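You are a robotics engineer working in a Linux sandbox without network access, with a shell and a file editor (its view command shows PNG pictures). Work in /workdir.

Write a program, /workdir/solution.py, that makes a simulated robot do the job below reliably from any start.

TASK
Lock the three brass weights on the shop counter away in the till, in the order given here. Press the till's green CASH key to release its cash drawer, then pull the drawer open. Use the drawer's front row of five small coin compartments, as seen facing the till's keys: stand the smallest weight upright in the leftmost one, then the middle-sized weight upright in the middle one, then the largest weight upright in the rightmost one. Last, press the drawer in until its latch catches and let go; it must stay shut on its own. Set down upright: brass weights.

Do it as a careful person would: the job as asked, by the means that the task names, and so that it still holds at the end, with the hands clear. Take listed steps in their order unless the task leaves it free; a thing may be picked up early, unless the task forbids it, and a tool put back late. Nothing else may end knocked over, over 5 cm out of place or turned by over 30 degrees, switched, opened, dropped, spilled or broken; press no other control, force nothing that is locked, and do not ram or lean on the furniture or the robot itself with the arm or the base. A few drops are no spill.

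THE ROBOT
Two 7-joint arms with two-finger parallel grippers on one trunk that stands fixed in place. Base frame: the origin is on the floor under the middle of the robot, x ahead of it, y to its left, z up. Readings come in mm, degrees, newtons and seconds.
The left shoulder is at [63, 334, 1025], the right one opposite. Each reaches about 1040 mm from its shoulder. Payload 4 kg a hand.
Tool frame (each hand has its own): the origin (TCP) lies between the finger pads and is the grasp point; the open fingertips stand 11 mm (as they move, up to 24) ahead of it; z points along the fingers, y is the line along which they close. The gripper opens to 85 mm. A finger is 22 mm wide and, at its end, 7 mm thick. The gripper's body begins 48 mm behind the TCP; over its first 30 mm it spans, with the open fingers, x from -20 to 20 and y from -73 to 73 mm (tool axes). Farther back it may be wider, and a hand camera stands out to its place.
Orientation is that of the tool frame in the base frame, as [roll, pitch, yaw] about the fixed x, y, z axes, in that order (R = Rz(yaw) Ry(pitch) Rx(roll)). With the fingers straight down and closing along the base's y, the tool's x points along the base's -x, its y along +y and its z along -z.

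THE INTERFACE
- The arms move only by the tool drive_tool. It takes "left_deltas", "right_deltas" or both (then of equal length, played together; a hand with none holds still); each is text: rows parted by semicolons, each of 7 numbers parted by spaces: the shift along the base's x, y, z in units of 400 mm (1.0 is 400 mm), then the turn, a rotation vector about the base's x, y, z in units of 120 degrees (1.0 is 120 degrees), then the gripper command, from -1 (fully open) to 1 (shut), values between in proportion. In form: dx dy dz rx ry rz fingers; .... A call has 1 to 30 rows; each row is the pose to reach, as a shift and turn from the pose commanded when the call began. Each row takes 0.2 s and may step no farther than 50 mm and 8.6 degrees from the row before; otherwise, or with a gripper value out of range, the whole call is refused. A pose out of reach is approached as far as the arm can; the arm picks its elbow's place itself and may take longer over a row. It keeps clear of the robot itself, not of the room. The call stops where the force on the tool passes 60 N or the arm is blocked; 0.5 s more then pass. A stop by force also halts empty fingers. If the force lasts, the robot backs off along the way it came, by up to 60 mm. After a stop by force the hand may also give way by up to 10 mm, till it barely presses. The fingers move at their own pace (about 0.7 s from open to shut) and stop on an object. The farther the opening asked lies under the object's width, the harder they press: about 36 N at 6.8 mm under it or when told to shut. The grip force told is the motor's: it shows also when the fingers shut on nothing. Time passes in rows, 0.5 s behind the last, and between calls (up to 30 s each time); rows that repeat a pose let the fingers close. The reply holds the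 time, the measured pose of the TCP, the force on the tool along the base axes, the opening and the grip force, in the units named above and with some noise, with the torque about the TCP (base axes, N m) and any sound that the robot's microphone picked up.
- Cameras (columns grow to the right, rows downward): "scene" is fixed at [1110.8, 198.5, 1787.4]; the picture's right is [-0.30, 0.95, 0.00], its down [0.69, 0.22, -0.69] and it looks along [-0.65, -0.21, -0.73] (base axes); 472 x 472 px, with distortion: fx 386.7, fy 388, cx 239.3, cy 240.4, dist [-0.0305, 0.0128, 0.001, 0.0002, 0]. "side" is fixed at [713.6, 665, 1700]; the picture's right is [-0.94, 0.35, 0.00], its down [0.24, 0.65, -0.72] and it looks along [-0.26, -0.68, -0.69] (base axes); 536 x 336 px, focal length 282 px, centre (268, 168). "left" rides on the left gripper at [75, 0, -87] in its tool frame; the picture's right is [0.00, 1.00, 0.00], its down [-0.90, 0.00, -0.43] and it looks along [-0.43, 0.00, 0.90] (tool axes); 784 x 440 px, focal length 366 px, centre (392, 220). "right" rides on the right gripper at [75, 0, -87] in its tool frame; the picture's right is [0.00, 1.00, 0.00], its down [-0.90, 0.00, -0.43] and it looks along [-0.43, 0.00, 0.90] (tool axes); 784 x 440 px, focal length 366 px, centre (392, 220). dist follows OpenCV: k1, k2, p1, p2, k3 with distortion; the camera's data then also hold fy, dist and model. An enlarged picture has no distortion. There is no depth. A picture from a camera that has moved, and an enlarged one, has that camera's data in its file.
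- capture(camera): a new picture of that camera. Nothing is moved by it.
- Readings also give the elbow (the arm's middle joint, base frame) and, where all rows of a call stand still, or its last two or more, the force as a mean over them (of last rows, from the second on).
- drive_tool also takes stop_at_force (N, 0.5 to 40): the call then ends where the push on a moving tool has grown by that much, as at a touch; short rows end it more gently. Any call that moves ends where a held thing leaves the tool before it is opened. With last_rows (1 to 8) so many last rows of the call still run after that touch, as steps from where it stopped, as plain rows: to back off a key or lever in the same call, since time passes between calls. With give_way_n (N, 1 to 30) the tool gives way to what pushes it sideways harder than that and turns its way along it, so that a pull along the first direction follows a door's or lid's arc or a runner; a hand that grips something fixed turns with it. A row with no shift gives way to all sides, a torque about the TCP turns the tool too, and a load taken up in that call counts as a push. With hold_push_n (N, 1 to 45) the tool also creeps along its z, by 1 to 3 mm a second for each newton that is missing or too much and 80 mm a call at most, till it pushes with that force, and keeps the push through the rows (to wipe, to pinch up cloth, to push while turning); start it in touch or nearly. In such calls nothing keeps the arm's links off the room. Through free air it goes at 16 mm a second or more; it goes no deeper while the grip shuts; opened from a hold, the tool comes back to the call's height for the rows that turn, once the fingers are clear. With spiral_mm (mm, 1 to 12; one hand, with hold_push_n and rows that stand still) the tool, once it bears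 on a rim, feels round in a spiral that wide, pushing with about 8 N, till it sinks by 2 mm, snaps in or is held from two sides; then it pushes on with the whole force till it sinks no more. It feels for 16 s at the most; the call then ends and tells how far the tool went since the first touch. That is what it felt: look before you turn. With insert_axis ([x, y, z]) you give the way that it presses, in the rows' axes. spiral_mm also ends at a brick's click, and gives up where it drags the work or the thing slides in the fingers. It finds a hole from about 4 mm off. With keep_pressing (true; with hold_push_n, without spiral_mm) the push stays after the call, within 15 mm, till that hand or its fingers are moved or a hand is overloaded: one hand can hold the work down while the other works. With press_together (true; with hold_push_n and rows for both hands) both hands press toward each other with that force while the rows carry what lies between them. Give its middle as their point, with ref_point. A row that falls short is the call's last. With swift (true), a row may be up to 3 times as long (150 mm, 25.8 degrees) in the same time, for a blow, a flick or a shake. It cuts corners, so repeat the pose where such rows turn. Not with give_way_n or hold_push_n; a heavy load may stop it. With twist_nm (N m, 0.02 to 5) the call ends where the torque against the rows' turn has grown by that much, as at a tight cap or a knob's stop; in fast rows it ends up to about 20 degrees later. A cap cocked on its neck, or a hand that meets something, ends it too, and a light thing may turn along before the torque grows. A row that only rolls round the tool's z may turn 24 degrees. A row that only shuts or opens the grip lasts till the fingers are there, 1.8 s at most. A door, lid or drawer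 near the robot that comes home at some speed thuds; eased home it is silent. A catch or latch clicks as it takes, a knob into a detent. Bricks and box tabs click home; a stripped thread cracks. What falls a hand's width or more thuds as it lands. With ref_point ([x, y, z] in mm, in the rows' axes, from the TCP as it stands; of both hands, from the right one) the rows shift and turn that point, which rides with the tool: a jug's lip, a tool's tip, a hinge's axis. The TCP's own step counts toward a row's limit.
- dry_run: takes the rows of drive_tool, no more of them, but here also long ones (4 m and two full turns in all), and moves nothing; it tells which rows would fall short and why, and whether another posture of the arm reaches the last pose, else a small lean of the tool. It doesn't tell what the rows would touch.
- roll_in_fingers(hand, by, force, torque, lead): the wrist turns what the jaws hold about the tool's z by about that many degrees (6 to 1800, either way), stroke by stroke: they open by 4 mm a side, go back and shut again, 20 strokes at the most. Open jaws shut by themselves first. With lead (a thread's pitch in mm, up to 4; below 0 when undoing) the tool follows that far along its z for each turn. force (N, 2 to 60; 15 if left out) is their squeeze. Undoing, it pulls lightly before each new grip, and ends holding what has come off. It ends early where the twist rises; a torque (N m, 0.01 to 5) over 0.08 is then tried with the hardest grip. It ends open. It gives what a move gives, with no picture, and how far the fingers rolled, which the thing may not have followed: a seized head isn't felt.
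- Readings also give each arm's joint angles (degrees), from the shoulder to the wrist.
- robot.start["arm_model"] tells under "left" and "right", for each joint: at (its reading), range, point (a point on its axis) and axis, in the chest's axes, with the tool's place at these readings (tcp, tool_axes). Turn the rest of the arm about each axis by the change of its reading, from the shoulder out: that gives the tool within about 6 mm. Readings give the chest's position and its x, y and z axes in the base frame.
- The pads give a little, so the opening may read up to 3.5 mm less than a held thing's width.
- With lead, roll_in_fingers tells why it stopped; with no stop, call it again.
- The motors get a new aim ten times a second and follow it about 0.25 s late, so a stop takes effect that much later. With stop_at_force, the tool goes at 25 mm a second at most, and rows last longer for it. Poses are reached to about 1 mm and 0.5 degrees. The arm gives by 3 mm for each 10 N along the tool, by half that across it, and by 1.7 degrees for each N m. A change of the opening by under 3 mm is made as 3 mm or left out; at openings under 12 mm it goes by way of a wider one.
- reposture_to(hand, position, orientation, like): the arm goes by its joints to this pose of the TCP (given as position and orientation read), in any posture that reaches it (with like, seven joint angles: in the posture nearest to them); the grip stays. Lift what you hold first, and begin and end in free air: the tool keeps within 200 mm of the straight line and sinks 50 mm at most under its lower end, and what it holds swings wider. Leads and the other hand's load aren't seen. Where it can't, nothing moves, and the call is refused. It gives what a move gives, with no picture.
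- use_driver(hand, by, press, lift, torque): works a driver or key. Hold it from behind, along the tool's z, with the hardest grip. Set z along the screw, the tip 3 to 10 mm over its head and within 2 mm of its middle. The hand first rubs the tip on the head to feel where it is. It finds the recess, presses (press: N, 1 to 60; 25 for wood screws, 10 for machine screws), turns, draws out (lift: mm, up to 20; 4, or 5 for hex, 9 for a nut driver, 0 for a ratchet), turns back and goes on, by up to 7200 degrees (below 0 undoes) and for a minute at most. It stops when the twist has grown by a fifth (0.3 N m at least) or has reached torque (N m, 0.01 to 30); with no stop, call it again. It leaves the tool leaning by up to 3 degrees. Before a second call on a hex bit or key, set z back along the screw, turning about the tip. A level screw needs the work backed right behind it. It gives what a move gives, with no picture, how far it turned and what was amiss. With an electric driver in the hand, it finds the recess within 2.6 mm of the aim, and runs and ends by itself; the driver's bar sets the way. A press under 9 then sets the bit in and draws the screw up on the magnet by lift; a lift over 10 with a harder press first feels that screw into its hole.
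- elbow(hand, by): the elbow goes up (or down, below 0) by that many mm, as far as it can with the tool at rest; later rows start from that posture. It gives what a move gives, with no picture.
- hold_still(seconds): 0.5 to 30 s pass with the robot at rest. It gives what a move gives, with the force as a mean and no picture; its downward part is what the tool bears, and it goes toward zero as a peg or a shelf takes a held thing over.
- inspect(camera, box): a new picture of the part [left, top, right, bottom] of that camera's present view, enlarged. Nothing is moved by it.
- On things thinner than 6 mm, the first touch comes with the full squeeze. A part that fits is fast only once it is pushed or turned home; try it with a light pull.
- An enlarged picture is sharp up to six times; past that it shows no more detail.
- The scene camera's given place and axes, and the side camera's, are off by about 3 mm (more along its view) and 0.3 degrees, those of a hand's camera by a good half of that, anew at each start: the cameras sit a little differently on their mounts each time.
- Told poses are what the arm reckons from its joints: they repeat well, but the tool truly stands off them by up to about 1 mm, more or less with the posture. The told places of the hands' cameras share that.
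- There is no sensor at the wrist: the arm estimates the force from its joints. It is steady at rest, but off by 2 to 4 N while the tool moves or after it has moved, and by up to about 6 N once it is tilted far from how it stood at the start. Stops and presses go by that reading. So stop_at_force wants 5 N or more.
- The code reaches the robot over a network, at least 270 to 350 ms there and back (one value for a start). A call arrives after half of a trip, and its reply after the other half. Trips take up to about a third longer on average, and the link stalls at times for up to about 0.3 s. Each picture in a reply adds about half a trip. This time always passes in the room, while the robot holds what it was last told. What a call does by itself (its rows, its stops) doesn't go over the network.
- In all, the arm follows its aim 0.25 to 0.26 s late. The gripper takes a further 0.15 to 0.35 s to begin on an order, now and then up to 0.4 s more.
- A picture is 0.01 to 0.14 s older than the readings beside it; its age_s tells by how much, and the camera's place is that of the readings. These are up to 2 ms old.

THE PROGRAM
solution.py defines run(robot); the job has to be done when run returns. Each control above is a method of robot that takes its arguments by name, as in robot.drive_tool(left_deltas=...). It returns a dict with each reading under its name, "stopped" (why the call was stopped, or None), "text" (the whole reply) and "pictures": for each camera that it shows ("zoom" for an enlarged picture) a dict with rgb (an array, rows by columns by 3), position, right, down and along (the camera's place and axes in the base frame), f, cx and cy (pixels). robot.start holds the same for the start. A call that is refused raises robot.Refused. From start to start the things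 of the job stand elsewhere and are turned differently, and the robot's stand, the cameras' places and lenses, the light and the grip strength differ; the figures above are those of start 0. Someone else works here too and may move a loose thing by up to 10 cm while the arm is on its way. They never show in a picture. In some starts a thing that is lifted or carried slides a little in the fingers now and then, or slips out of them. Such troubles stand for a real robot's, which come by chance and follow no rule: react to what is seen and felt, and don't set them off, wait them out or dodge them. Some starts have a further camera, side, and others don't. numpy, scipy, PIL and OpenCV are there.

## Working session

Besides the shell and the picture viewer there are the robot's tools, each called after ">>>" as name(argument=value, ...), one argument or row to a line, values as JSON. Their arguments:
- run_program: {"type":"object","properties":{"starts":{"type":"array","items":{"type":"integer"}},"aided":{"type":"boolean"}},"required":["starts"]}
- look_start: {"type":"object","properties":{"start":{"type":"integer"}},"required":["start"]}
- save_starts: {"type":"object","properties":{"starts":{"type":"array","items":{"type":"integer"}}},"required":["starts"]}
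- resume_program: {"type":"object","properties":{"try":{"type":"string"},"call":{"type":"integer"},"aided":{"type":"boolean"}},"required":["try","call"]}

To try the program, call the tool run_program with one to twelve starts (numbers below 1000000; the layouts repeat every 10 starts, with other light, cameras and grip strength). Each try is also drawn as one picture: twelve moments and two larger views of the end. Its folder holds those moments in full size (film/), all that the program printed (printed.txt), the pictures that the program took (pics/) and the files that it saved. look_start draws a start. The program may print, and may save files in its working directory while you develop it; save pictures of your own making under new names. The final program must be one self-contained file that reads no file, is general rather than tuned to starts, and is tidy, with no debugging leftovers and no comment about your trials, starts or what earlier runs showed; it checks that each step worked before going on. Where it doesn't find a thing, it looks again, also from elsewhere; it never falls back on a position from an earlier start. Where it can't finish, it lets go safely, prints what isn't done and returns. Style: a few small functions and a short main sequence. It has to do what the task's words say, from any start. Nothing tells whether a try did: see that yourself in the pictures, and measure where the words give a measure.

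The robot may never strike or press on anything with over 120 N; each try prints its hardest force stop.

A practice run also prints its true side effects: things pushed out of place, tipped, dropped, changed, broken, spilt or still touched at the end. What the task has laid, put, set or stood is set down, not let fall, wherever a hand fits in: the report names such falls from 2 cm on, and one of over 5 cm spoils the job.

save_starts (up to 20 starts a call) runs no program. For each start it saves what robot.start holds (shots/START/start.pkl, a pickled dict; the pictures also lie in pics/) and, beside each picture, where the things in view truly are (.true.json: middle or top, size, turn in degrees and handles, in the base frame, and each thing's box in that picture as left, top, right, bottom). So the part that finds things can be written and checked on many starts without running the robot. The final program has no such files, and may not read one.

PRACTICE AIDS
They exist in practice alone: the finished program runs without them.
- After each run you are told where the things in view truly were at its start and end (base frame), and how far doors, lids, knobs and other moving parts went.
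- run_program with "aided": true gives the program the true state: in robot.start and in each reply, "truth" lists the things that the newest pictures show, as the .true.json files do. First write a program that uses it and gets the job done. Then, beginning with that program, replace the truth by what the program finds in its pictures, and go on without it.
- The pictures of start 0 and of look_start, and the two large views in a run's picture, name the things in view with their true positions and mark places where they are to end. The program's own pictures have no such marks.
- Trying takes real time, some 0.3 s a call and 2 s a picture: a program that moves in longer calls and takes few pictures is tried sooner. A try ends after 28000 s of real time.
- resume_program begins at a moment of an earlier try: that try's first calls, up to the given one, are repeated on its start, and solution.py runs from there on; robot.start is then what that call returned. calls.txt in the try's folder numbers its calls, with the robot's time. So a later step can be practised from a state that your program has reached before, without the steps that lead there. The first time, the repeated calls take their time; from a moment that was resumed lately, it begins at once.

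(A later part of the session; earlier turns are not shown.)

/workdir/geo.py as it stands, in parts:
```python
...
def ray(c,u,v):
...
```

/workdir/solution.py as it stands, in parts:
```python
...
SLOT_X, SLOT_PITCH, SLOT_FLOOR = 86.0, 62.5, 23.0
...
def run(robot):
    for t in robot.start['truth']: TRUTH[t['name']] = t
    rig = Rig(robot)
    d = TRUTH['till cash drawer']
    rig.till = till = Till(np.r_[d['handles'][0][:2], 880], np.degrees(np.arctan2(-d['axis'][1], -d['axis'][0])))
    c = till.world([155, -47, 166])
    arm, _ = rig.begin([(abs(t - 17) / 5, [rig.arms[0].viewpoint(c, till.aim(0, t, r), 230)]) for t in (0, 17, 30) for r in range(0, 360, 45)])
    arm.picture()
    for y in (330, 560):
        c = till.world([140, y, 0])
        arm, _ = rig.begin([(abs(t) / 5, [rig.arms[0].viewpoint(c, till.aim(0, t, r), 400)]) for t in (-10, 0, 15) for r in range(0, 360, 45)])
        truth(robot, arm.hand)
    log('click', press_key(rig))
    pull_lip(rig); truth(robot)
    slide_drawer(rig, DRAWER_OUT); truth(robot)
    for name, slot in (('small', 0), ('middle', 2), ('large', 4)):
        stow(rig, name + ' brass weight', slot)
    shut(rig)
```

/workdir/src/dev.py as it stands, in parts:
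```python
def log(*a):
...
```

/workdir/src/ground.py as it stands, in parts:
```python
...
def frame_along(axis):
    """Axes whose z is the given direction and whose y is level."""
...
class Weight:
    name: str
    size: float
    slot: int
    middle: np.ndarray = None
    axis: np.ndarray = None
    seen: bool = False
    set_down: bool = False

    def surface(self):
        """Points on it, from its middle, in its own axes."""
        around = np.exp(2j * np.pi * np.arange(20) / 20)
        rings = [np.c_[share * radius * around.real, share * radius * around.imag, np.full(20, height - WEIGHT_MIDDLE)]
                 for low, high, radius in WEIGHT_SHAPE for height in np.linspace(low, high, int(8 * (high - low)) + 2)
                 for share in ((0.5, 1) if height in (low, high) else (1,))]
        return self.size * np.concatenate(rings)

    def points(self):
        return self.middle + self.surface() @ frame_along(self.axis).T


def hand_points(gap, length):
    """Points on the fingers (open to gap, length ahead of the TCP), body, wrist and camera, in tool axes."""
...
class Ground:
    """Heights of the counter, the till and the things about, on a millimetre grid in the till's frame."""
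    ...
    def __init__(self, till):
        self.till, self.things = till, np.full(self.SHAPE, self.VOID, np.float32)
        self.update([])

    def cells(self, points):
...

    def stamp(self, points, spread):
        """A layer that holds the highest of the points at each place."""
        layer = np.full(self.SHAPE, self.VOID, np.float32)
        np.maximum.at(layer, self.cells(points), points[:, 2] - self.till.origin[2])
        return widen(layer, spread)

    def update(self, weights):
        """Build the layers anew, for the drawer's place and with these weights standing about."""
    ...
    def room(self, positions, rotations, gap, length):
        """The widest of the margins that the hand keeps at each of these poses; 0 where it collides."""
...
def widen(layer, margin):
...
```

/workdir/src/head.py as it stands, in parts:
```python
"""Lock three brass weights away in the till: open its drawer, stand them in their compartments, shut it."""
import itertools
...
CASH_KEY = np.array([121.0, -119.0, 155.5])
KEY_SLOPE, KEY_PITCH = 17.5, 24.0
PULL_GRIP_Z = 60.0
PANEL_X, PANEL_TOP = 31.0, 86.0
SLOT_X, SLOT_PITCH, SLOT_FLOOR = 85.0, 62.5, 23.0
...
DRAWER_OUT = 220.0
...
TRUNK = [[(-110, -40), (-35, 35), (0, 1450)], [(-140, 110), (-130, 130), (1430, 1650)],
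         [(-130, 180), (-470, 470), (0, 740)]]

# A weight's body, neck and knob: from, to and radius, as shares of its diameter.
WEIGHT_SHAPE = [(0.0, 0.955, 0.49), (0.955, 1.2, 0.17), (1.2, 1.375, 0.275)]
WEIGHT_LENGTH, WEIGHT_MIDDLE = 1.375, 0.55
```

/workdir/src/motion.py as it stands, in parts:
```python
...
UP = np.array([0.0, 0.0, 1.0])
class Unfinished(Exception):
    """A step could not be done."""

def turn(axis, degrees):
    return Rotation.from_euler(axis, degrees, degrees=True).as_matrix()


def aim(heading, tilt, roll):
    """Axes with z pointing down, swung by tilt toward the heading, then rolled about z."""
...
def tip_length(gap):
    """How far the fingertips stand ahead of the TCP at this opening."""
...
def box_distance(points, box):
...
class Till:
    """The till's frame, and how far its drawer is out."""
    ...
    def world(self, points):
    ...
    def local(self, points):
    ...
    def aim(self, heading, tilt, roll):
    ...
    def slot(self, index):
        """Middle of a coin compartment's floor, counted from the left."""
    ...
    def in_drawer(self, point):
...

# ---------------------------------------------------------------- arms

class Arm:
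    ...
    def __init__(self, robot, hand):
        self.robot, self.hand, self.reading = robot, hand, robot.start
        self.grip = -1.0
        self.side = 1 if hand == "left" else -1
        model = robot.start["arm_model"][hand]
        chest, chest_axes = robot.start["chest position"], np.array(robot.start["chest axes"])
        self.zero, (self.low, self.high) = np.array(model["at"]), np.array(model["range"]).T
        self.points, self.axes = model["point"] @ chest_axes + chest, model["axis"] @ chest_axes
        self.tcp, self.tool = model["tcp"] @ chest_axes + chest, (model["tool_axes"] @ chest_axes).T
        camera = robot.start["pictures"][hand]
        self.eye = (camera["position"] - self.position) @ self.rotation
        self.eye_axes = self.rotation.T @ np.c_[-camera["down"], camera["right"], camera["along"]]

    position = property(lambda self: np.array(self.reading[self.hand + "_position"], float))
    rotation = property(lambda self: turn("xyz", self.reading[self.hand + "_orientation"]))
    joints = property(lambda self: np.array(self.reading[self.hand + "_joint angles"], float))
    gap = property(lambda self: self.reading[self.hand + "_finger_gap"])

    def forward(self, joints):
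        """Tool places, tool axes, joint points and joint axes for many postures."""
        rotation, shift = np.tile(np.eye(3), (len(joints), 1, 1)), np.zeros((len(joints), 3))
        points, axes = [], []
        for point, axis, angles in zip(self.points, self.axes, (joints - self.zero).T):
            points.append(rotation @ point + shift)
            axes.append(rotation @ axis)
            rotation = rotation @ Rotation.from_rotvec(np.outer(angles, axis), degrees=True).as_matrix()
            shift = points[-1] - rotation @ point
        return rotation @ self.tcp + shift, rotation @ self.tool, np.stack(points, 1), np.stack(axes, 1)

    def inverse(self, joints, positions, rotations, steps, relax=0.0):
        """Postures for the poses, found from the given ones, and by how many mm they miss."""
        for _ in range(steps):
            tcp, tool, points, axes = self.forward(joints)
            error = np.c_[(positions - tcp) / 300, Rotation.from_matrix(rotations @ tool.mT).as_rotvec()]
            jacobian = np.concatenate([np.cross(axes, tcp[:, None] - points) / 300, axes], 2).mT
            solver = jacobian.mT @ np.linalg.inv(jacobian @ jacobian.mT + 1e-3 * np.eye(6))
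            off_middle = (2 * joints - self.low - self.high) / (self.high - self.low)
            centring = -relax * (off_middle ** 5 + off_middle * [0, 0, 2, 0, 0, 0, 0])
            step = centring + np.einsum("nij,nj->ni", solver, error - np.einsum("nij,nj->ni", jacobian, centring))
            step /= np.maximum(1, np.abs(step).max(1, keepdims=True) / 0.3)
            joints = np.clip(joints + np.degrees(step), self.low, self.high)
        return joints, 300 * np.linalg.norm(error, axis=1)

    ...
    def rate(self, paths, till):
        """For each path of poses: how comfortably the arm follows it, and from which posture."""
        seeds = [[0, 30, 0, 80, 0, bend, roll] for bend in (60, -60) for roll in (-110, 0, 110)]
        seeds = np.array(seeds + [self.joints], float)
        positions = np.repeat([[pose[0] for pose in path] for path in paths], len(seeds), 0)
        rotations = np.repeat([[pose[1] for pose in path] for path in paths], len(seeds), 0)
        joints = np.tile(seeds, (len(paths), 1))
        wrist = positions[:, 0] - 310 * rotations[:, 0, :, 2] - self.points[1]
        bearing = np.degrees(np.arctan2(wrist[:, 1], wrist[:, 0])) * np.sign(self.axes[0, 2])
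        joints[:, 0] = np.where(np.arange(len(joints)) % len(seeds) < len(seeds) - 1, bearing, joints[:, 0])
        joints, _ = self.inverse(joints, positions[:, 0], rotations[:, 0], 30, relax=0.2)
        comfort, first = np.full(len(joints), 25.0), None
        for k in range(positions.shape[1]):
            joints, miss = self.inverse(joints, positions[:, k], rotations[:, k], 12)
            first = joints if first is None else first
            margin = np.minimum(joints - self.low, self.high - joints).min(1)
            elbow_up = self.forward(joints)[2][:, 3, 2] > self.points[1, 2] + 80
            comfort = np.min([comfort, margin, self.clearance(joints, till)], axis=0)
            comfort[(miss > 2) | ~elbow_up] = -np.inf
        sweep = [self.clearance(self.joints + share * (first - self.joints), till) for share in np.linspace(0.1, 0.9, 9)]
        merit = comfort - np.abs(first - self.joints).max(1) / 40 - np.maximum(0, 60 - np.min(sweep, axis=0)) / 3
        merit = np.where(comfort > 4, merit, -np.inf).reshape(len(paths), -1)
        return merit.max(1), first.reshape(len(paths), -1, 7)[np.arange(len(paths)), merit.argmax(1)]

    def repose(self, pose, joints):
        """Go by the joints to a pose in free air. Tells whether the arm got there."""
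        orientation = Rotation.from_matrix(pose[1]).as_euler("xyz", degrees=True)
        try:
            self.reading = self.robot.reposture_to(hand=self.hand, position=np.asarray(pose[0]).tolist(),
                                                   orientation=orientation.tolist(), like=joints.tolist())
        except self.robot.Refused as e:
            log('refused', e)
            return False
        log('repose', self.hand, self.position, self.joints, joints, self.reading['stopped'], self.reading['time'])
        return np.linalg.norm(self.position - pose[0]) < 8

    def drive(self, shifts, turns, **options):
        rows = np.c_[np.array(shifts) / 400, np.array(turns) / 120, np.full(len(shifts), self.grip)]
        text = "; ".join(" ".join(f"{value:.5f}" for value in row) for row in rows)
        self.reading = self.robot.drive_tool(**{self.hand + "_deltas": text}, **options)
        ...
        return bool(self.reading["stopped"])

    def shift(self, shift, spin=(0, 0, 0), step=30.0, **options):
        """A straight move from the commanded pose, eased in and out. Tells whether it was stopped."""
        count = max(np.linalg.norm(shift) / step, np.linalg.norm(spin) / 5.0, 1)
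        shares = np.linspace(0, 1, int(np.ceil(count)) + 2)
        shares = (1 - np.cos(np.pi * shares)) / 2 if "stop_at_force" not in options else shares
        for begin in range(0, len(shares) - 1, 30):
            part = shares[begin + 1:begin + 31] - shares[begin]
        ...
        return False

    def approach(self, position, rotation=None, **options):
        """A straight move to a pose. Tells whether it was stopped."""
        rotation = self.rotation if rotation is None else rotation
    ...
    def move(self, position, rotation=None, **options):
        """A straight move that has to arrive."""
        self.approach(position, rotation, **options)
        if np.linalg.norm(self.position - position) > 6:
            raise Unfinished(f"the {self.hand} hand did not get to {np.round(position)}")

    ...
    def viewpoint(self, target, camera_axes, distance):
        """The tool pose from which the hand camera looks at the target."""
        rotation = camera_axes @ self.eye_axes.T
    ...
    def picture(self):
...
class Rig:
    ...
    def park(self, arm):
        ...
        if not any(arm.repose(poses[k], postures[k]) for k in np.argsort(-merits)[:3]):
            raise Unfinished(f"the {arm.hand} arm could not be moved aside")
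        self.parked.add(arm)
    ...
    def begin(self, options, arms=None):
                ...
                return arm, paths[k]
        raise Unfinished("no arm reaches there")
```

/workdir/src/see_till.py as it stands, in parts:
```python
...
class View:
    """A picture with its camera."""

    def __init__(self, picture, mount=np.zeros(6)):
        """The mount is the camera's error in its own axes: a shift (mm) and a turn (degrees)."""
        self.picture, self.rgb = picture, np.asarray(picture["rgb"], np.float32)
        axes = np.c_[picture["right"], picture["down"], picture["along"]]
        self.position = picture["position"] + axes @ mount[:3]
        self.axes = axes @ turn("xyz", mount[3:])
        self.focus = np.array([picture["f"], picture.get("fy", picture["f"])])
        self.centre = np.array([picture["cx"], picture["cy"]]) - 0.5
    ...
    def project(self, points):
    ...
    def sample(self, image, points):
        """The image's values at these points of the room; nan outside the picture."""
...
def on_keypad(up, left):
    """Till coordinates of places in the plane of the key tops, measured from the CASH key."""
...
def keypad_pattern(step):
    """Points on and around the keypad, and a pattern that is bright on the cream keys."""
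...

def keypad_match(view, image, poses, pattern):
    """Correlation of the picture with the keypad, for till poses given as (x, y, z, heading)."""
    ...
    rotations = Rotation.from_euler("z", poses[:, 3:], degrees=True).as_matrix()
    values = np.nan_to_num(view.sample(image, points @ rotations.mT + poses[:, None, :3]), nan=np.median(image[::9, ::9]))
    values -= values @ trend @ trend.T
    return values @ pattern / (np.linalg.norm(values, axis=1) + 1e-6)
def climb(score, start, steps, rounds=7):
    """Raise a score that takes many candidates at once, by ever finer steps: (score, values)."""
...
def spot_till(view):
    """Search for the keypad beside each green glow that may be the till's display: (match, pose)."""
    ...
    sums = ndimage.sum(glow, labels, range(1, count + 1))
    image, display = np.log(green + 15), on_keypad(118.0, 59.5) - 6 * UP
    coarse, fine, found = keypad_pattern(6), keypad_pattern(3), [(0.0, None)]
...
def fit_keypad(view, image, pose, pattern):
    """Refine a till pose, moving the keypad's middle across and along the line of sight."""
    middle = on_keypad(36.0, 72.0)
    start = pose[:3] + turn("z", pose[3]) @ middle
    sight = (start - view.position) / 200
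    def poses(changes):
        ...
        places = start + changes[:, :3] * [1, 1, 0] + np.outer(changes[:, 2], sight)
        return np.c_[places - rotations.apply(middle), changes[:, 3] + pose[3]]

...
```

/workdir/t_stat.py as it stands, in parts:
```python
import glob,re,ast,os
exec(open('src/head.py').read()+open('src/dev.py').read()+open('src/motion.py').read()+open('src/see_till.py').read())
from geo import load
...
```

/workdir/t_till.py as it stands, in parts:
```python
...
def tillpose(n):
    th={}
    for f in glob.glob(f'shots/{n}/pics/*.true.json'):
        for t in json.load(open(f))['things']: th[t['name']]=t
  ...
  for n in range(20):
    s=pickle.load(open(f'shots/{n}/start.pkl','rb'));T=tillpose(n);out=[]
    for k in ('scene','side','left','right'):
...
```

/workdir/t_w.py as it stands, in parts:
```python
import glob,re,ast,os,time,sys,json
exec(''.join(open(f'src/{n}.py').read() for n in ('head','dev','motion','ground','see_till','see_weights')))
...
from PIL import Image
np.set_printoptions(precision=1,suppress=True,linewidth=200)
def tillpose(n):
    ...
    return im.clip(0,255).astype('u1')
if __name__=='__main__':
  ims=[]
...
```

View /workdir/my/a.png

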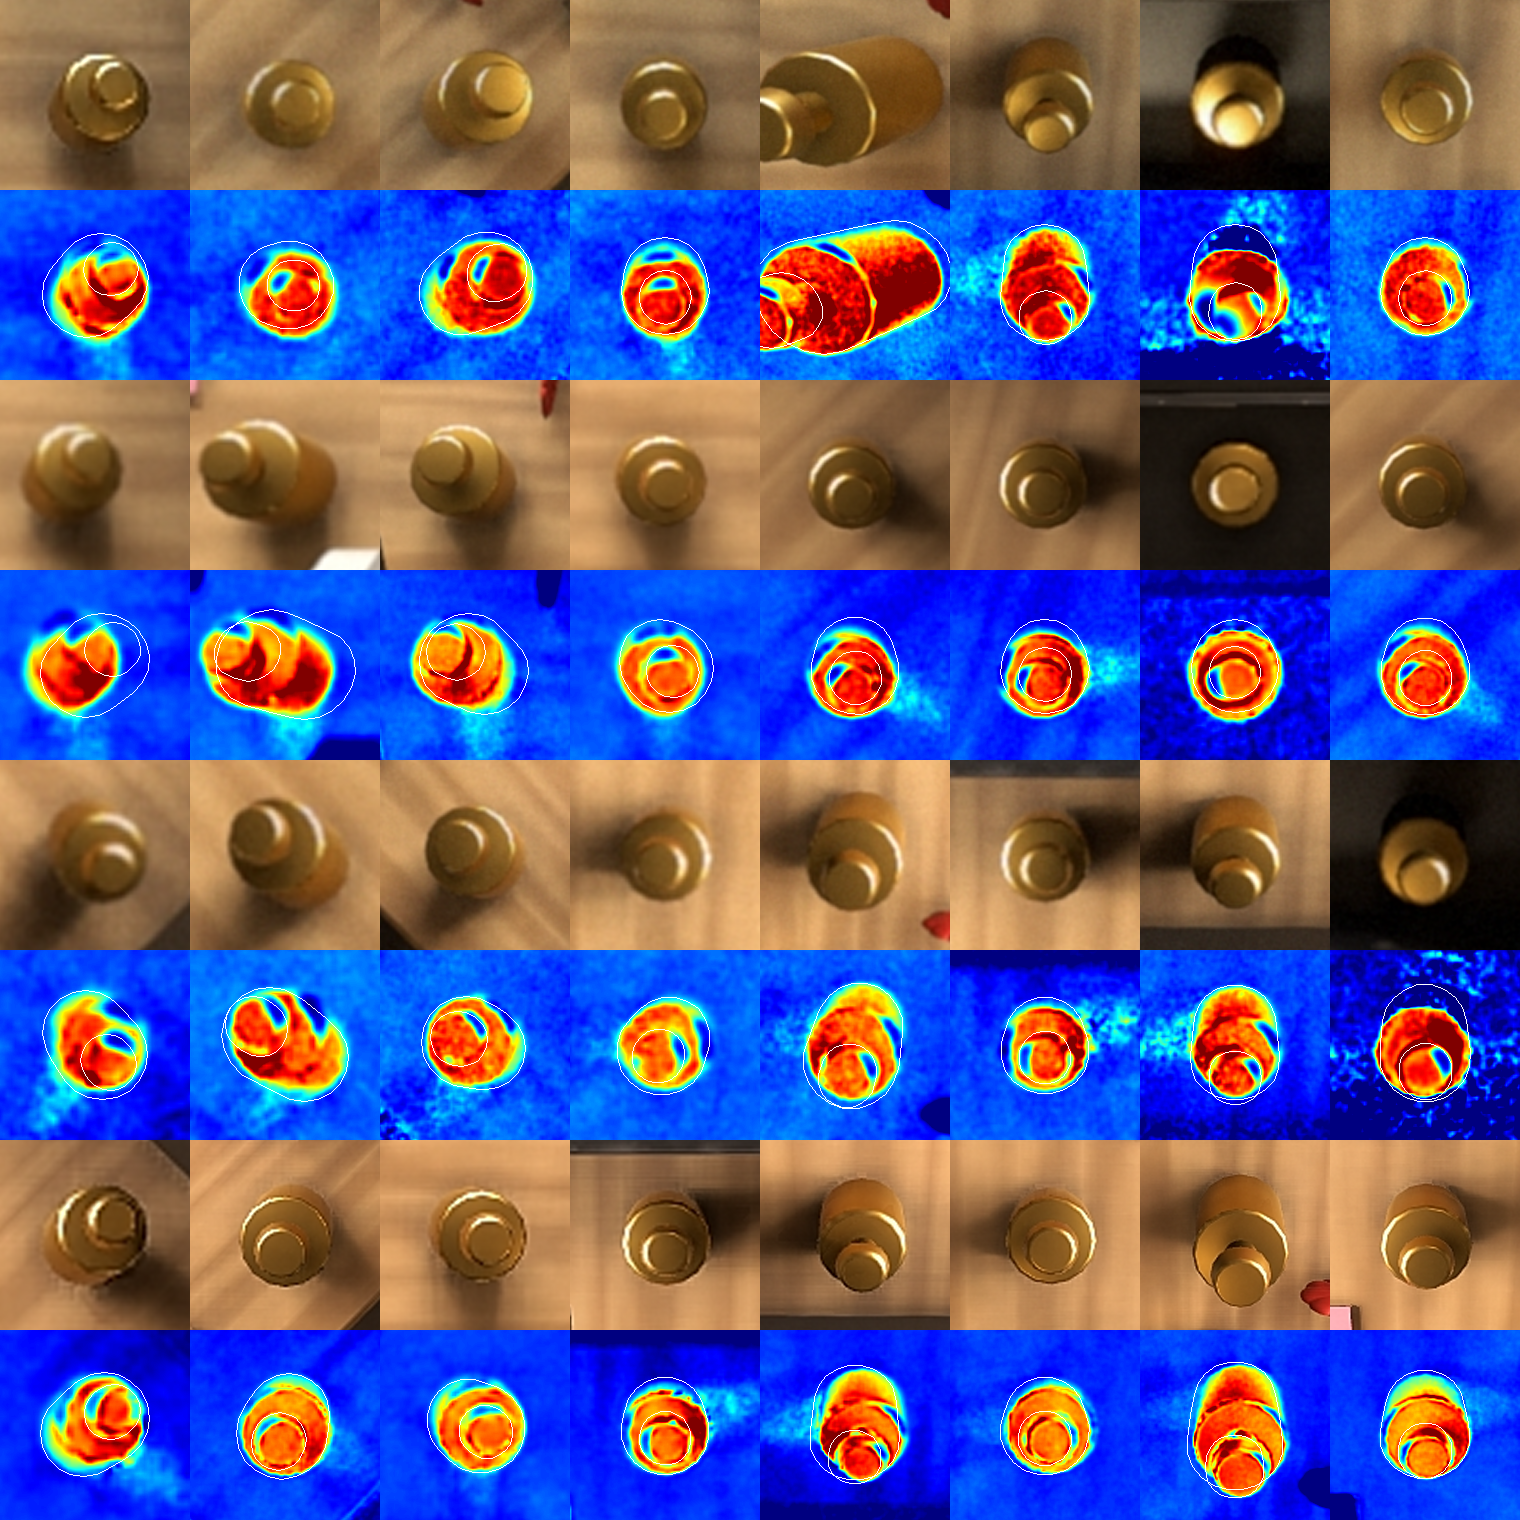

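```bash
cd /workdir && cat > src/see_weights.py <<'E'

# ---------------------------------------------------------------- finding the weights

def finger_mask(view, arm):
    """Where the hand's own fingers hide the room."""
    tool = hand_points(arm.gap, tip_length(arm.gap))
    mask = np.zeros(view.rgb.shape[:2], np.uint8)
    for side, (near, far) in itertools.product((-1, 1), ((-24, 40), (-47, -15))):
        part = tool[(side * tool[:, 1] > 0) & (tool[:, 2] > near) & (tool[:, 2] < far)]
        part = np.r_[part, part * [1, 0, 1] + [0, side * arm.gap / 2, 0]]
        cv2.fillConvexPoly(mask, cv2.convexHull(view.project(arm.position + part @ arm.rotation.T).astype(np.int32)), 1)
    return widen(mask, 7) > 0


def brass_evidence(view):
    """For each pixel from -1 (not brass) to 1 (brass); 0 where the picture can't tell."""
    smooth = cv2.GaussianBlur(view.rgb, (0, 0), 0.9)
    red, green, blue = np.moveaxis(np.log(smooth + 6), 2, 0)
    yellow = green - blue - 1.1 * np.maximum(red - green, 0.1) - 4 * np.maximum(green - red, 0)
    evidence = np.clip((yellow - 0.26) / 0.1, -1, 1)
    evidence[smooth[..., 0] > 248] = -0.2
    evidence[smooth[..., 0] < 18] = -0.6
    solid = ndimage.binary_opening(evidence > 0.5)
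    glint = cv2.morphologyEx(green, cv2.MORPH_TOPHAT, np.ones((9, 9))) > 0.15
    solid |= glint & ndimage.binary_dilation(solid, iterations=4)
    evidence[ndimage.binary_fill_holes(solid)] = 1
    evidence[view.hidden] = 0
    return evidence


def hand_view(arm):
    view = View(arm.picture(), arm.mount)
    view.hidden = finger_mask(view, arm)
    view.evidence = brass_evidence(view)
    return view


class Patch:
    """The rays that some views send near a spot, with what they saw."""

    def __init__(self, views, spot, radius, ground):
        parts = [self.rays(view, spot, radius, ground) for view in views]
        self.origin, self.ray, self.free, evidence = (np.concatenate(part).astype(np.float32) for part in zip(*parts))
        self.spot, self.brass, self.other = spot, np.maximum(evidence, 0), np.maximum(-evidence, 0)
        self.floor = ground.till.origin[2] + (SLOT_FLOOR if ground.till.in_drawer(spot) else 0)

    @staticmethod
    def rays(view, spot, radius, ground):
        """Origins (from the spot), directions, lengths up to the till or the counter, and evidence."""
        disc = np.mgrid[-1:1:50j, -1:1:50j].reshape(2, -1).T
        distance = np.linalg.norm(spot - view.position)
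        targets = spot + radius * disc[np.hypot(*disc.T) <= 1] @ frame_along((spot - view.position) / distance)[:, :2].T
        rays = (targets - view.position) / np.linalg.norm(targets - view.position, axis=1, keepdims=True)
        depths = distance + np.arange(-90, 60, 2.0)
        blocked = ground.height(view.position + rays[:, None] * depths[:, None], ground.fixed) < 0
        free = np.where(blocked.any(1), depths[blocked.argmax(1)] + 3, np.inf)
        return np.tile(view.position - spot, (len(rays), 1)), rays, free, np.nan_to_num(view.sample(view.evidence, targets))

    def outline(self, middles, axes, size, swell=0.0):
        """For many poses of a weight: which rays meet it, and which of them it mirrors upward, into the light."""
        offset, axes = (middles - self.spot).astype(np.float32), axes.astype(np.float32)
        slope = axes @ self.ray.T + 1e-6
        level = axes @ self.origin.T - (offset * axes).sum(1, keepdims=True)
        flat = np.maximum(1 - slope ** 2, 1e-6)
        lead = (self.origin * self.ray).sum(1) - offset @ self.ray.T - level * slope
        far = (self.origin ** 2).sum(1) - 2 * offset @ self.origin.T + (offset ** 2).sum(1, keepdims=True) - level ** 2
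        nearest, miss, met, lit = -lead / flat, far - lead ** 2 / flat, False, False
        for low, high, radius in WEIGHT_SHAPE:
            half = np.sqrt(np.maximum((radius * size + swell) ** 2 - miss, 0) / flat)
            ends = (low - WEIGHT_MIDDLE) * size - swell, (high - WEIGHT_MIDDLE) * size + swell
            one, other = ((end - level) / slope for end in ends)
            entry = np.maximum(nearest - half, np.minimum(one, other))
            hit = entry < np.minimum(np.minimum(nearest + half, np.maximum(one, other)), self.free)
            radial_z = self.origin[:, 2] - offset[:, 2:] + entry * self.ray[:, 2] - (level + entry * slope) * axes[:, 2:]
            bounce = np.where(entry > nearest - half, -slope * axes[:, 2:], half * flat * radial_z / (radius * size) ** 2)
            met, lit = met | hit, lit | hit & (self.ray[:, 2] + 2 * bounce > 0.2)
        return met, lit

    def score(self, middles, axes, size):
        met, lit = self.outline(middles, axes, size)
        return met @ (self.brass - 0.25 * self.other) - 0.75 * (lit @ self.other)

    def quality(self, middle, axis, size):
        """From 0 to 1: how well a weight so placed agrees with the brass seen there."""
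        (met, lit), (near, _) = (self.outline(middle[None], axis[None], size, swell) for swell in (0, 0.25 * size))
        missing = 0.25 * met @ self.other + 0.75 * lit @ self.other + 0.1 * met @ (1 - self.brass - self.other)
        return float((met @ self.brass / (near @ self.brass + missing + 1))[0])


def directions(headings, leans):
    """Unit vectors that lean from the vertical toward the headings."""
    headings, leans = np.broadcast_arrays(np.radians(headings), np.radians(leans))
    return np.stack([np.sin(leans) * np.cos(headings), np.sin(leans) * np.sin(headings), np.cos(leans)], -1)


def resting_height(axes, size):
    """How high the middle of a weight is above the floor that it touches."""
    rise, level = axes[..., 2], np.sqrt(np.maximum(0, 1 - axes[..., 2] ** 2))
    return size * np.max([radius * level - (end - WEIGHT_MIDDLE) * rise for *ends, radius in WEIGHT_SHAPE for end in ends], axis=0)


def fit_resting(patch, size, lean, headings):
    """Fit a weight that stands (lean 0) or lies (lean 90) on the floor: (score, middle, axis)."""
    height = patch.floor + resting_height(directions(0, lean), size)

    def poses(values):
        return np.c_[values[:, :2], np.full(len(values), height)], directions(values[:, 2], lean)

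    sight = patch.origin.mean(0)
    seeds = np.array([[*(patch.spot + sight * (height - patch.spot[2]) / sight[2])[:2], heading] for heading in headings])
    fits = [climb(lambda values: patch.score(*poses(values), size), seed, [3, 3, 12], 4)
            for seed in seeds[np.argsort(-patch.score(*poses(seeds), size))[:3]]]
    score, best = max(fits, key=lambda fit: fit[0])
    return score, *(part[0] for part in poses(best[None]))


def fit_freely(patch, size, axis):
    """Fit a weight that may lean on something: (score, middle, axis)."""
    def poses(values):
        axes = np.c_[values[:, 3:], np.ones(len(values))] @ frame_along(axis).T
        axes /= np.linalg.norm(axes, axis=1, keepdims=True)
        middles = patch.spot + values[:, :3]
        return np.c_[middles[:, :2], np.maximum(middles[:, 2], patch.floor + resting_height(axes, size))], axes

    score, best = climb(lambda values: patch.score(*poses(values), size), np.zeros(5), [3, 3, 8, 0.3, 0.3], 4)
    return score, *(part[0] for part in poses(best[None]))


def fit_weight(patch, sizes):
    """The size and pose that explain a patch best, plain standing and lying preferred: (size, middle, axis)."""
    plain = [(*fit_resting(patch, size, lean, headings), size) for size in sizes
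             for lean, headings in ((0, [0]), (90, range(0, 360, 20)))]
    score, middle, axis, size = max(plain, key=lambda fit: fit[0])
    if patch.quality(middle, axis, size) < 0.85:
        axes = np.concatenate([directions(np.arange(0, 360, 30), lean) for lean in (45, 90, 135)] + [[UP, -UP]])
        spots = np.tile(patch.spot, (len(axes), 1))
        free = [(*fit_freely(patch, size, axis), size) for size in sizes
                for axis in axes[np.argsort(-patch.score(spots, axes, size))[:4]]]
        score, middle, axis, size = max(free + [(score + 0.1 * abs(score), middle, axis, size)], key=lambda fit: fit[0])
    return size, middle, axis


def brass_spots(views, ground):
    """The places of the brass things that both views show, with their apparent widths."""
    first, second = views
    labels, _ = ndimage.label(ndimage.binary_opening(first.evidence > 0, iterations=2))
    for label in np.flatnonzero(np.bincount(labels.ravel())[1:] > 150) + 1:
        pixels = np.argwhere(labels == label)[:, ::-1]
        heights = ground.till.origin[2] + np.arange(10, 140, 3.0)
        some = pixels[::len(pixels) // 150]
        agreement = [np.nan_to_num(second.sample(second.evidence, first.hit(some, height))).mean() for height in heights]
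        spot = first.hit(pixels.mean(0), heights[ndimage.gaussian_filter1d(agreement, 1).argmax()])
        width = 2 * np.sqrt(len(pixels) / np.pi) * ((spot - first.position) @ first.axes[:, 2]) / first.focus[0]
        if max(agreement) > 0.3 and 14 < width < 85 and all(in_sight(view, spot) for view in views):
            yield spot, width


def in_sight(view, point):
    column, row = view.project(point).astype(int)
    return 35 < column < view.hidden.shape[1] - 35 and 35 < row < view.hidden.shape[0] - 35 \
        and not view.hidden[row - 10:row + 10, column - 10:column + 10].any()


def erase(views, weight):
    """Take a weight that is accounted for out of the evidence."""
    for view in views:
        cv2.fillConvexPoly(view.evidence, cv2.convexHull(view.project(weight.points()).astype(np.int32)), 0)


def find_weights(views, weights, ground):
    """Confirm the weights that should be in view, then match the brass that is left with those missing."""
    for weight in weights:
        if weight.seen and all(in_sight(view, weight.middle) for view in views):
            patch = Patch(views, weight.middle, 1.2 * weight.size, ground)
            weight.seen = patch.quality(weight.middle, weight.axis, weight.size) > 0.6
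        if weight.seen:
            erase(views, weight)
    for _ in range(2):
        fits, by_size = [], {weight.size: weight for weight in weights}
        for spot, width in brass_spots(views, ground) if not all(weight.seen for weight in weights) else ():
            patch = Patch(views, spot, max(1.15 * width, 30), ground)
            size, middle, axis = fit_weight(patch, by_size)
            fits.append((patch.quality(middle, axis, size), by_size[size], middle, axis))
            log('  fit', ground.till.local(spot), round(width), size, round(fits[-1][0], 2), ground.till.local(middle), axis)
        for quality, weight, middle, axis in sorted(fits, key=lambda fit: -fit[0]):
            if quality > 0.6 and not weight.seen:
                weight.middle, weight.axis, weight.seen = middle, axis, True
                erase(views, weight)


def raised_points(first, second, ground):
    """Points of things on the counter that stand above it, from their shift between two views."""
    pixels = np.mgrid[0:first.rgb.shape[0]:2, 0:first.rgb.shape[1]:2][::-1].transpose(1, 2, 0).astype(float)
    images = [np.log(cv2.GaussianBlur(view.rgb, (0, 0), 1.2) + 10) for view in (first, second)]
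    masks = [widen((view.hidden | ndimage.binary_opening(view.evidence > 0)).astype(np.float32), 6) for view in (first, second)]
    heights, costs, doubts = np.arange(-3.0, 112, 3), [], []
    for height in heights:
        places = second.project(first.hit(pixels, ground.till.origin[2] + height)).astype(np.float32)
        change = images[0][::2, ::2] - cv2.remap(images[1], places, None, cv2.INTER_LINEAR)
        costs.append((cv2.blur(change ** 2, (7, 7)) - cv2.blur(change, (7, 7)) ** 2).sum(2))
        doubts.append(cv2.blur(masks[0][::2, ::2] + cv2.remap(masks[1], places, None, cv2.INTER_LINEAR, borderValue=1), (7, 7)) > 0.01)
    costs = np.where(doubts, np.inf, costs)
    level = costs[:3].min(0)
    raised = np.isfinite(level) & (level > 3 * costs.min(0) + 2 * np.median(level[np.isfinite(level)]))
    best = heights[costs.argmin(0)]
    raised &= np.abs(best - ndimage.median_filter(best, 5)) <= 3
    raised = ndimage.binary_opening(raised, np.ones((3, 3)))
    return first.hit(pixels[raised], ground.till.origin[2] + best[raised, None])


def map_things(views, ground):
    """Renew the heights of the things on the part of the counter that both views show."""
    heights = np.minimum(*(ground.stamp(raised_points(*pair, ground), 5) for pair in (views, views[::-1])))
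    places = ground.places(5)
    shown = np.all([view.sample(view.hidden.astype(float), places + height * UP) == 0 for view in views for height in (0, 80)], axis=0)
    shown = np.kron(shown, np.ones((5, 5), bool))
    ground.things = np.where(ground.fixed == 0, np.where(shown, heights, np.maximum(heights, ground.things)), ground.VOID)
    ground.known |= shown
E
python - <<'E'
p='/workdir/src/ground.py';s=open(p).read()
s=s.replace('''        self.till, self.things = till, np.full(self.SHAPE, self.VOID, np.float32)
''','''        self.till, self.things = till, np.full(self.SHAPE, self.VOID, np.float32)
        self.known = np.zeros(self.SHAPE, bool)
''')
s=s.replace('''    def stamp(self''','''    def places(self, step):
        """Every so manyth place of the grid, at the counter's height."""
        x, y = np.mgrid[0:self.SHAPE[0]:step, 0:self.SHAPE[1]:step] + self.CORNER[:, None, None]
        return self.till.world(np.stack([x, y, 0 * x], -1))

    def stamp(self''')
open(p,'w').write(s)
E
sed -i 's/^import glob,re/log=print\nimport glob,re/; s/^np.set_printoptions(precision=1,supp/log=lambda *a:None\nnp.set_printoptions(precision=1,supp/' t_w.py; python t_w.py 2>&1 | sed 's/array//g'
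```

```text
009_start0 1.0s [('middle', ([-2.5,  0.4, -0.3]), 0), ('large', ([-2.1, -0.4, -0.5]), 0)]
010_start1 1.0s [('small', ([-1. ,  8. ,  0.3]), 0), ('middle', ([-0.3,  3.2, -0.3]), 0)]
010_start2 0.3s [('large', ([ 0.7, -0.3, -0.5]), 0)]
010_start3 0.4s [('small', ([-1. ,  2. ,  0.3]), 0)]
009_start4 1.2s [('middle', ([ 0.5,  1. , -0.3]), 0), ('large', ([-2.5,  3.2, -0.5]), 0)]
010_start6 0.3s [('small', ([1.6, 0.3, 0.3]), 0)]
010_start8 0.3s [('small', ([-0.2,  1.5,  0.3]), 0)]
010_start9 0.3s [('large', ([-0.6,  0.4, -0.5]), 0)]
```

```bash
cd /workdir && python - <<'E'
s=open('src/motion.py').read()
a=s.index('# ---------------------------------------------------------------- arms')
open('src/geometry.py','w').write(s[:a].rstrip()+'\n')
E
cat > src/arms.py <<'E'


# ---------------------------------------------------------------- arms

class Arm:
    """One arm: its readings, its kinematics and its moves. A pose is (position, rotation) of the tool."""

    def __init__(self, robot, hand):
        self.robot, self.hand, self.reading = robot, hand, robot.start
        self.side, self.grip, self.mount = 1 if hand == "left" else -1, -1.0, np.zeros(3)
        model = robot.start["arm_model"][hand]
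        chest, chest_axes = robot.start["chest position"], np.array(robot.start["chest axes"])
        self.zero, (self.low, self.high) = np.array(model["at"]), np.array(model["range"]).T
        self.points, self.axes = model["point"] @ chest_axes + chest, model["axis"] @ chest_axes
        self.tcp, self.tool = model["tcp"] @ chest_axes + chest, (model["tool_axes"] @ chest_axes).T
        camera = robot.start["pictures"][hand]
        self.eye = (camera["position"] - self.position) @ self.rotation
        self.eye_axes = self.rotation.T @ np.c_[-camera["down"], camera["right"], camera["along"]]

    position = property(lambda self: np.array(self.reading[self.hand + "_position"], float))
    rotation = property(lambda self: turn("xyz", self.reading[self.hand + "_orientation"]))
    joints = property(lambda self: np.array(self.reading[self.hand + "_joint angles"], float))
    gap = property(lambda self: self.reading[self.hand + "_finger_gap"])

    def forward(self, joints):
        """Tool places, tool axes, joint points and joint axes for many postures."""
        rotation, shift = np.tile(np.eye(3), (len(joints), 1, 1)), np.zeros((len(joints), 3))
        points, axes = [], []
        for point, axis, angles in zip(self.points, self.axes, (joints - self.zero).T):
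            points.append(rotation @ point + shift)
            axes.append(rotation @ axis)
            rotation = rotation @ Rotation.from_rotvec(np.outer(angles, axis), degrees=True).as_matrix()
            shift = points[-1] - rotation @ point
        return rotation @ self.tcp + shift, rotation @ self.tool, np.stack(points, 1), np.stack(axes, 1)

    def inverse(self, joints, positions, rotations, steps, relax=0.0):
        """Postures for the poses, found from the given ones, and by how many mm they miss."""
        for _ in range(steps):
            tcp, tool, points, axes = self.forward(joints)
            error = np.c_[(positions - tcp) / 300, Rotation.from_matrix(rotations @ tool.mT).as_rotvec()]
            jacobian = np.concatenate([np.cross(axes, tcp[:, None] - points) / 300, axes], 2).mT
            solver = jacobian.mT @ np.linalg.inv(jacobian @ jacobian.mT + 1e-3 * np.eye(6))
            off_middle = (2 * joints - self.low - self.high) / (self.high - self.low)
            centring = -relax * (off_middle ** 5 + off_middle * [0, 0, 2, 0, 0, 0, 0])
            step = centring + np.einsum("nij,nj->ni", solver, error - np.einsum("nij,nj->ni", jacobian, centring))
            step /= np.maximum(1, np.abs(step).max(1, keepdims=True) / 0.3)
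            joints = np.clip(joints + np.degrees(step), self.low, self.high)
        return joints, 300 * np.linalg.norm(error, axis=1)

    def reaches(self, positions, rotations):
        """A quick test: is the wrist within the arm's length from the shoulder?"""
        wrists = positions - np.linalg.norm(self.tcp - self.points[5]) * rotations[..., 2]
        length = np.linalg.norm(np.diff(self.points[1:6:2], axis=0), axis=1).sum()
        return np.linalg.norm(wrists - self.points[1], axis=-1) < length - 5

    def clearance(self, joints, till):
        """Room between the forearm or the hand and the robot's trunk, and between the arm and the till."""
        tcp, tool, points, _ = self.forward(joints)
        elbow, wrist = points[:, 3], points[:, 5]
        links = [elbow + share * (wrist - elbow) for share in np.linspace(0, 1, 5)]
        balls = np.stack(links + [tcp - back * tool[:, :, 2] for back in (230, 130, 40)] + [tcp + tool @ self.eye], 1)
        trunk = TRUNK + [[(10, 110), (-self.side * 330 - 50, -self.side * 330 + 50), (0, 1450)]]
        room = np.min([box_distance(balls, box) for box in trunk], axis=0)
        if till:
            room[:, :6] = np.minimum(room[:, :6], till.distance(balls[:, :6]))
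        return (room - 50).min(1)

    def rate(self, positions, rotations, till):
        """For each path of poses: how comfortably the arm follows it, and from which posture."""
        seeds = [[0, 30, 0, 80, 0, bend, roll] for bend in (60, -60) for roll in (-110, 0, 110)]
        joints, count = np.tile(seeds + [self.joints], (len(positions), 1, 1)), len(seeds) + 1
        wrists = positions[:, 0] - 310 * rotations[:, 0, :, 2] - self.points[1]
        joints[:, :-1, 0] = np.degrees(np.arctan2(wrists[:, 1:2], wrists[:, :1])) * np.sign(self.axes[0, 2])
        positions, rotations = np.repeat(positions, count, 0), np.repeat(rotations, count, 0)
        first = joints = self.inverse(joints.reshape(-1, 7), positions[:, 0], rotations[:, 0], 30, relax=0.2)[0]
        comfort = np.full(len(joints), 25.0)
        for k in range(positions.shape[1]):
            joints, miss = self.inverse(joints, positions[:, k], rotations[:, k], 12)
            first = first if k else joints
            margin = np.minimum(joints - self.low, self.high - joints).min(1)
            elbow_up = self.forward(joints)[2][:, 3, 2] > self.points[1, 2] + 80
            comfort = np.min([comfort, margin, self.clearance(joints, till)], axis=0)
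            comfort[(miss > 2) | ~elbow_up] = -np.inf
        sweep = [self.clearance(self.joints + share * (first - self.joints), till) for share in np.linspace(0.1, 0.9, 9)]
        merit = comfort - np.abs(first - self.joints).max(1) / 40 - np.maximum(0, 60 - np.min(sweep, axis=0)) / 3
        merit = np.where(comfort > 4, merit, -np.inf).reshape(-1, count)
        return merit.max(1), first.reshape(-1, count, 7)[np.arange(len(merit)), merit.argmax(1)]

    def repose(self, pose, joints):
        """Go by the joints to a pose in free air. Tells whether the arm got there."""
        orientation = Rotation.from_matrix(pose[1]).as_euler("xyz", degrees=True)
        try:
            self.reading = self.robot.reposture_to(hand=self.hand, position=pose[0].tolist(),
                                                   orientation=orientation.tolist(), like=joints.tolist())
        except self.robot.Refused as e:
            log('refused', e)
            return False
        log('  repose', self.hand, self.position, self.joints, joints, self.reading['stopped'], self.reading['time'])
        return np.linalg.norm(self.position - pose[0]) < 8

    def drive(self, shifts, spins, **options):
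        """Play rows of shifts (mm) and rotation vectors (degrees). Tells whether they were stopped."""
        rows = np.c_[np.array(shifts) / 400, np.array(spins) / 120, np.full(len(shifts), self.grip)]
        text = "; ".join(" ".join(f"{value:.5f}" for value in row) for row in rows)
        self.reading = self.robot.drive_tool(**{self.hand + "_deltas": text}, **options)
        log_drive(self, len(rows))
        return bool(self.reading["stopped"])

    def follow(self, shifts, turns, **options):
        """Play any number of shifts and turns from the commanded pose; the first of them is none."""
        for begin in range(0, len(shifts) - 1, 30):
            rows = slice(begin + 1, begin + 31)
            if self.drive(shifts[rows] - shifts[begin], (turns[rows] * turns[begin].inv()).as_rotvec(degrees=True), **options):
                return True
        return False

    def shift(self, shift, spin=(0, 0, 0), step=30.0, **options):
        """A straight move from the commanded pose, eased in and out. Tells whether it was stopped."""
        count = max(np.linalg.norm(shift) / step, np.linalg.norm(spin) / 5.0, 1)
        shares = np.linspace(0, 1, int(np.ceil(count)) + 2)
        shares = shares if "stop_at_force" in options else (1 - np.cos(np.pi * shares)) / 2
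        return self.follow(np.outer(shares, shift), Rotation.from_rotvec(np.outer(shares, spin), degrees=True), **options)

    def approach(self, position, rotation=None, **options):
        """A straight move to a pose. Tells whether it was stopped."""
        rotation = self.rotation if rotation is None else rotation
        spin = Rotation.from_matrix(rotation @ self.rotation.T).as_rotvec(degrees=True)
        return self.shift(position - self.position, spin, **options)

    def move(self, position, rotation=None, **options):
        """A straight move that has to arrive."""
        self.approach(position, rotation, **options)
        if np.linalg.norm(self.position - position) > 6:
            raise Unfinished(f"the {self.hand} hand did not get to {np.round(position)}")

    def set_gap(self, gap):
        grip, self.grip = self.grip, float(np.clip(1 - 2 * gap / 85, -1, 1))
        if grip != self.grip:
            self.drive(np.zeros((1, 3)), np.zeros((1, 3)))
            self.drive(np.zeros((2, 3)), np.zeros((2, 3)))

    def heard_click(self):
        return any(line.startswith("heard") and "click" in line for line in self.reading["text"].split("\n"))

    def viewpoint(self, target, camera_axes, distance):
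        """The tool pose from which the hand camera looks at the target."""
        rotation = Rotation.from_matrix(camera_axes @ self.eye_axes.T).as_matrix()
        return target - distance * camera_axes[:, 2] - rotation @ self.eye, rotation

    def picture(self):
        return log_picture(self.robot.capture(camera=self.hand), self)["pictures"][self.hand]


class Rig:
    """Both arms, of which one works while the other waits aside, and what is known of the room."""

    def __init__(self, robot):
        self.robot, self.till, self.ground = robot, None, None
        self.arms, self.parked = [Arm(robot, "left"), Arm(robot, "right")], set()
        self.weights = [Weight(*entry) for entry in WEIGHTS]

    def free_air(self, position):
        """A place over this one from which an arm may swing round."""
        local = self.till.local(position)
        return position if local[2] > FREE_AIR - 10 else self.till.world([local[0] - 60, local[1], FREE_AIR])

    def rise(self, arm):
        if self.till and self.till.local(arm.position)[2] < FREE_AIR - 10:
            lift = max(0, 130 - self.till.local(arm.position)[2])
            if lift > 10:
                arm.shift(lift * UP)
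            arm.approach(self.free_air(arm.position))

    def park(self, arm):
        if arm not in self.parked:
            self.rise(arm)
            spot = np.array([200.0, arm.side * 620.0, 1260.0])
            rotations = np.array([aim(arm.side * 60, 10, roll) for roll in range(0, 360, 45)])
            merits, postures = arm.rate(np.tile(spot, (8, 1, 1)), rotations[:, None], self.till)
            if not any(arm.repose((spot, rotations[k]), postures[k]) for k in np.argsort(-merits)[:3]):
                raise Unfinished(f"the {arm.hand} arm could not be moved aside")
            self.parked.add(arm)

    def begin(self, costs, positions, rotations, arms=None):
        """Choose the best of some paths for either arm and bring that arm to its start: (arm, the path's index)."""
        costs, positions, rotations = np.array(costs, float), np.array(positions), np.array(rotations)
        queues = {arm: [k for k in np.argsort(costs) if arm.reaches(positions[k], rotations[k]).all()] for arm in arms or self.arms}
        for first in range(0, 800, 200):
            ranked = []
            for arm, queue in queues.items():
                if batch := queue[first:first + 200]:
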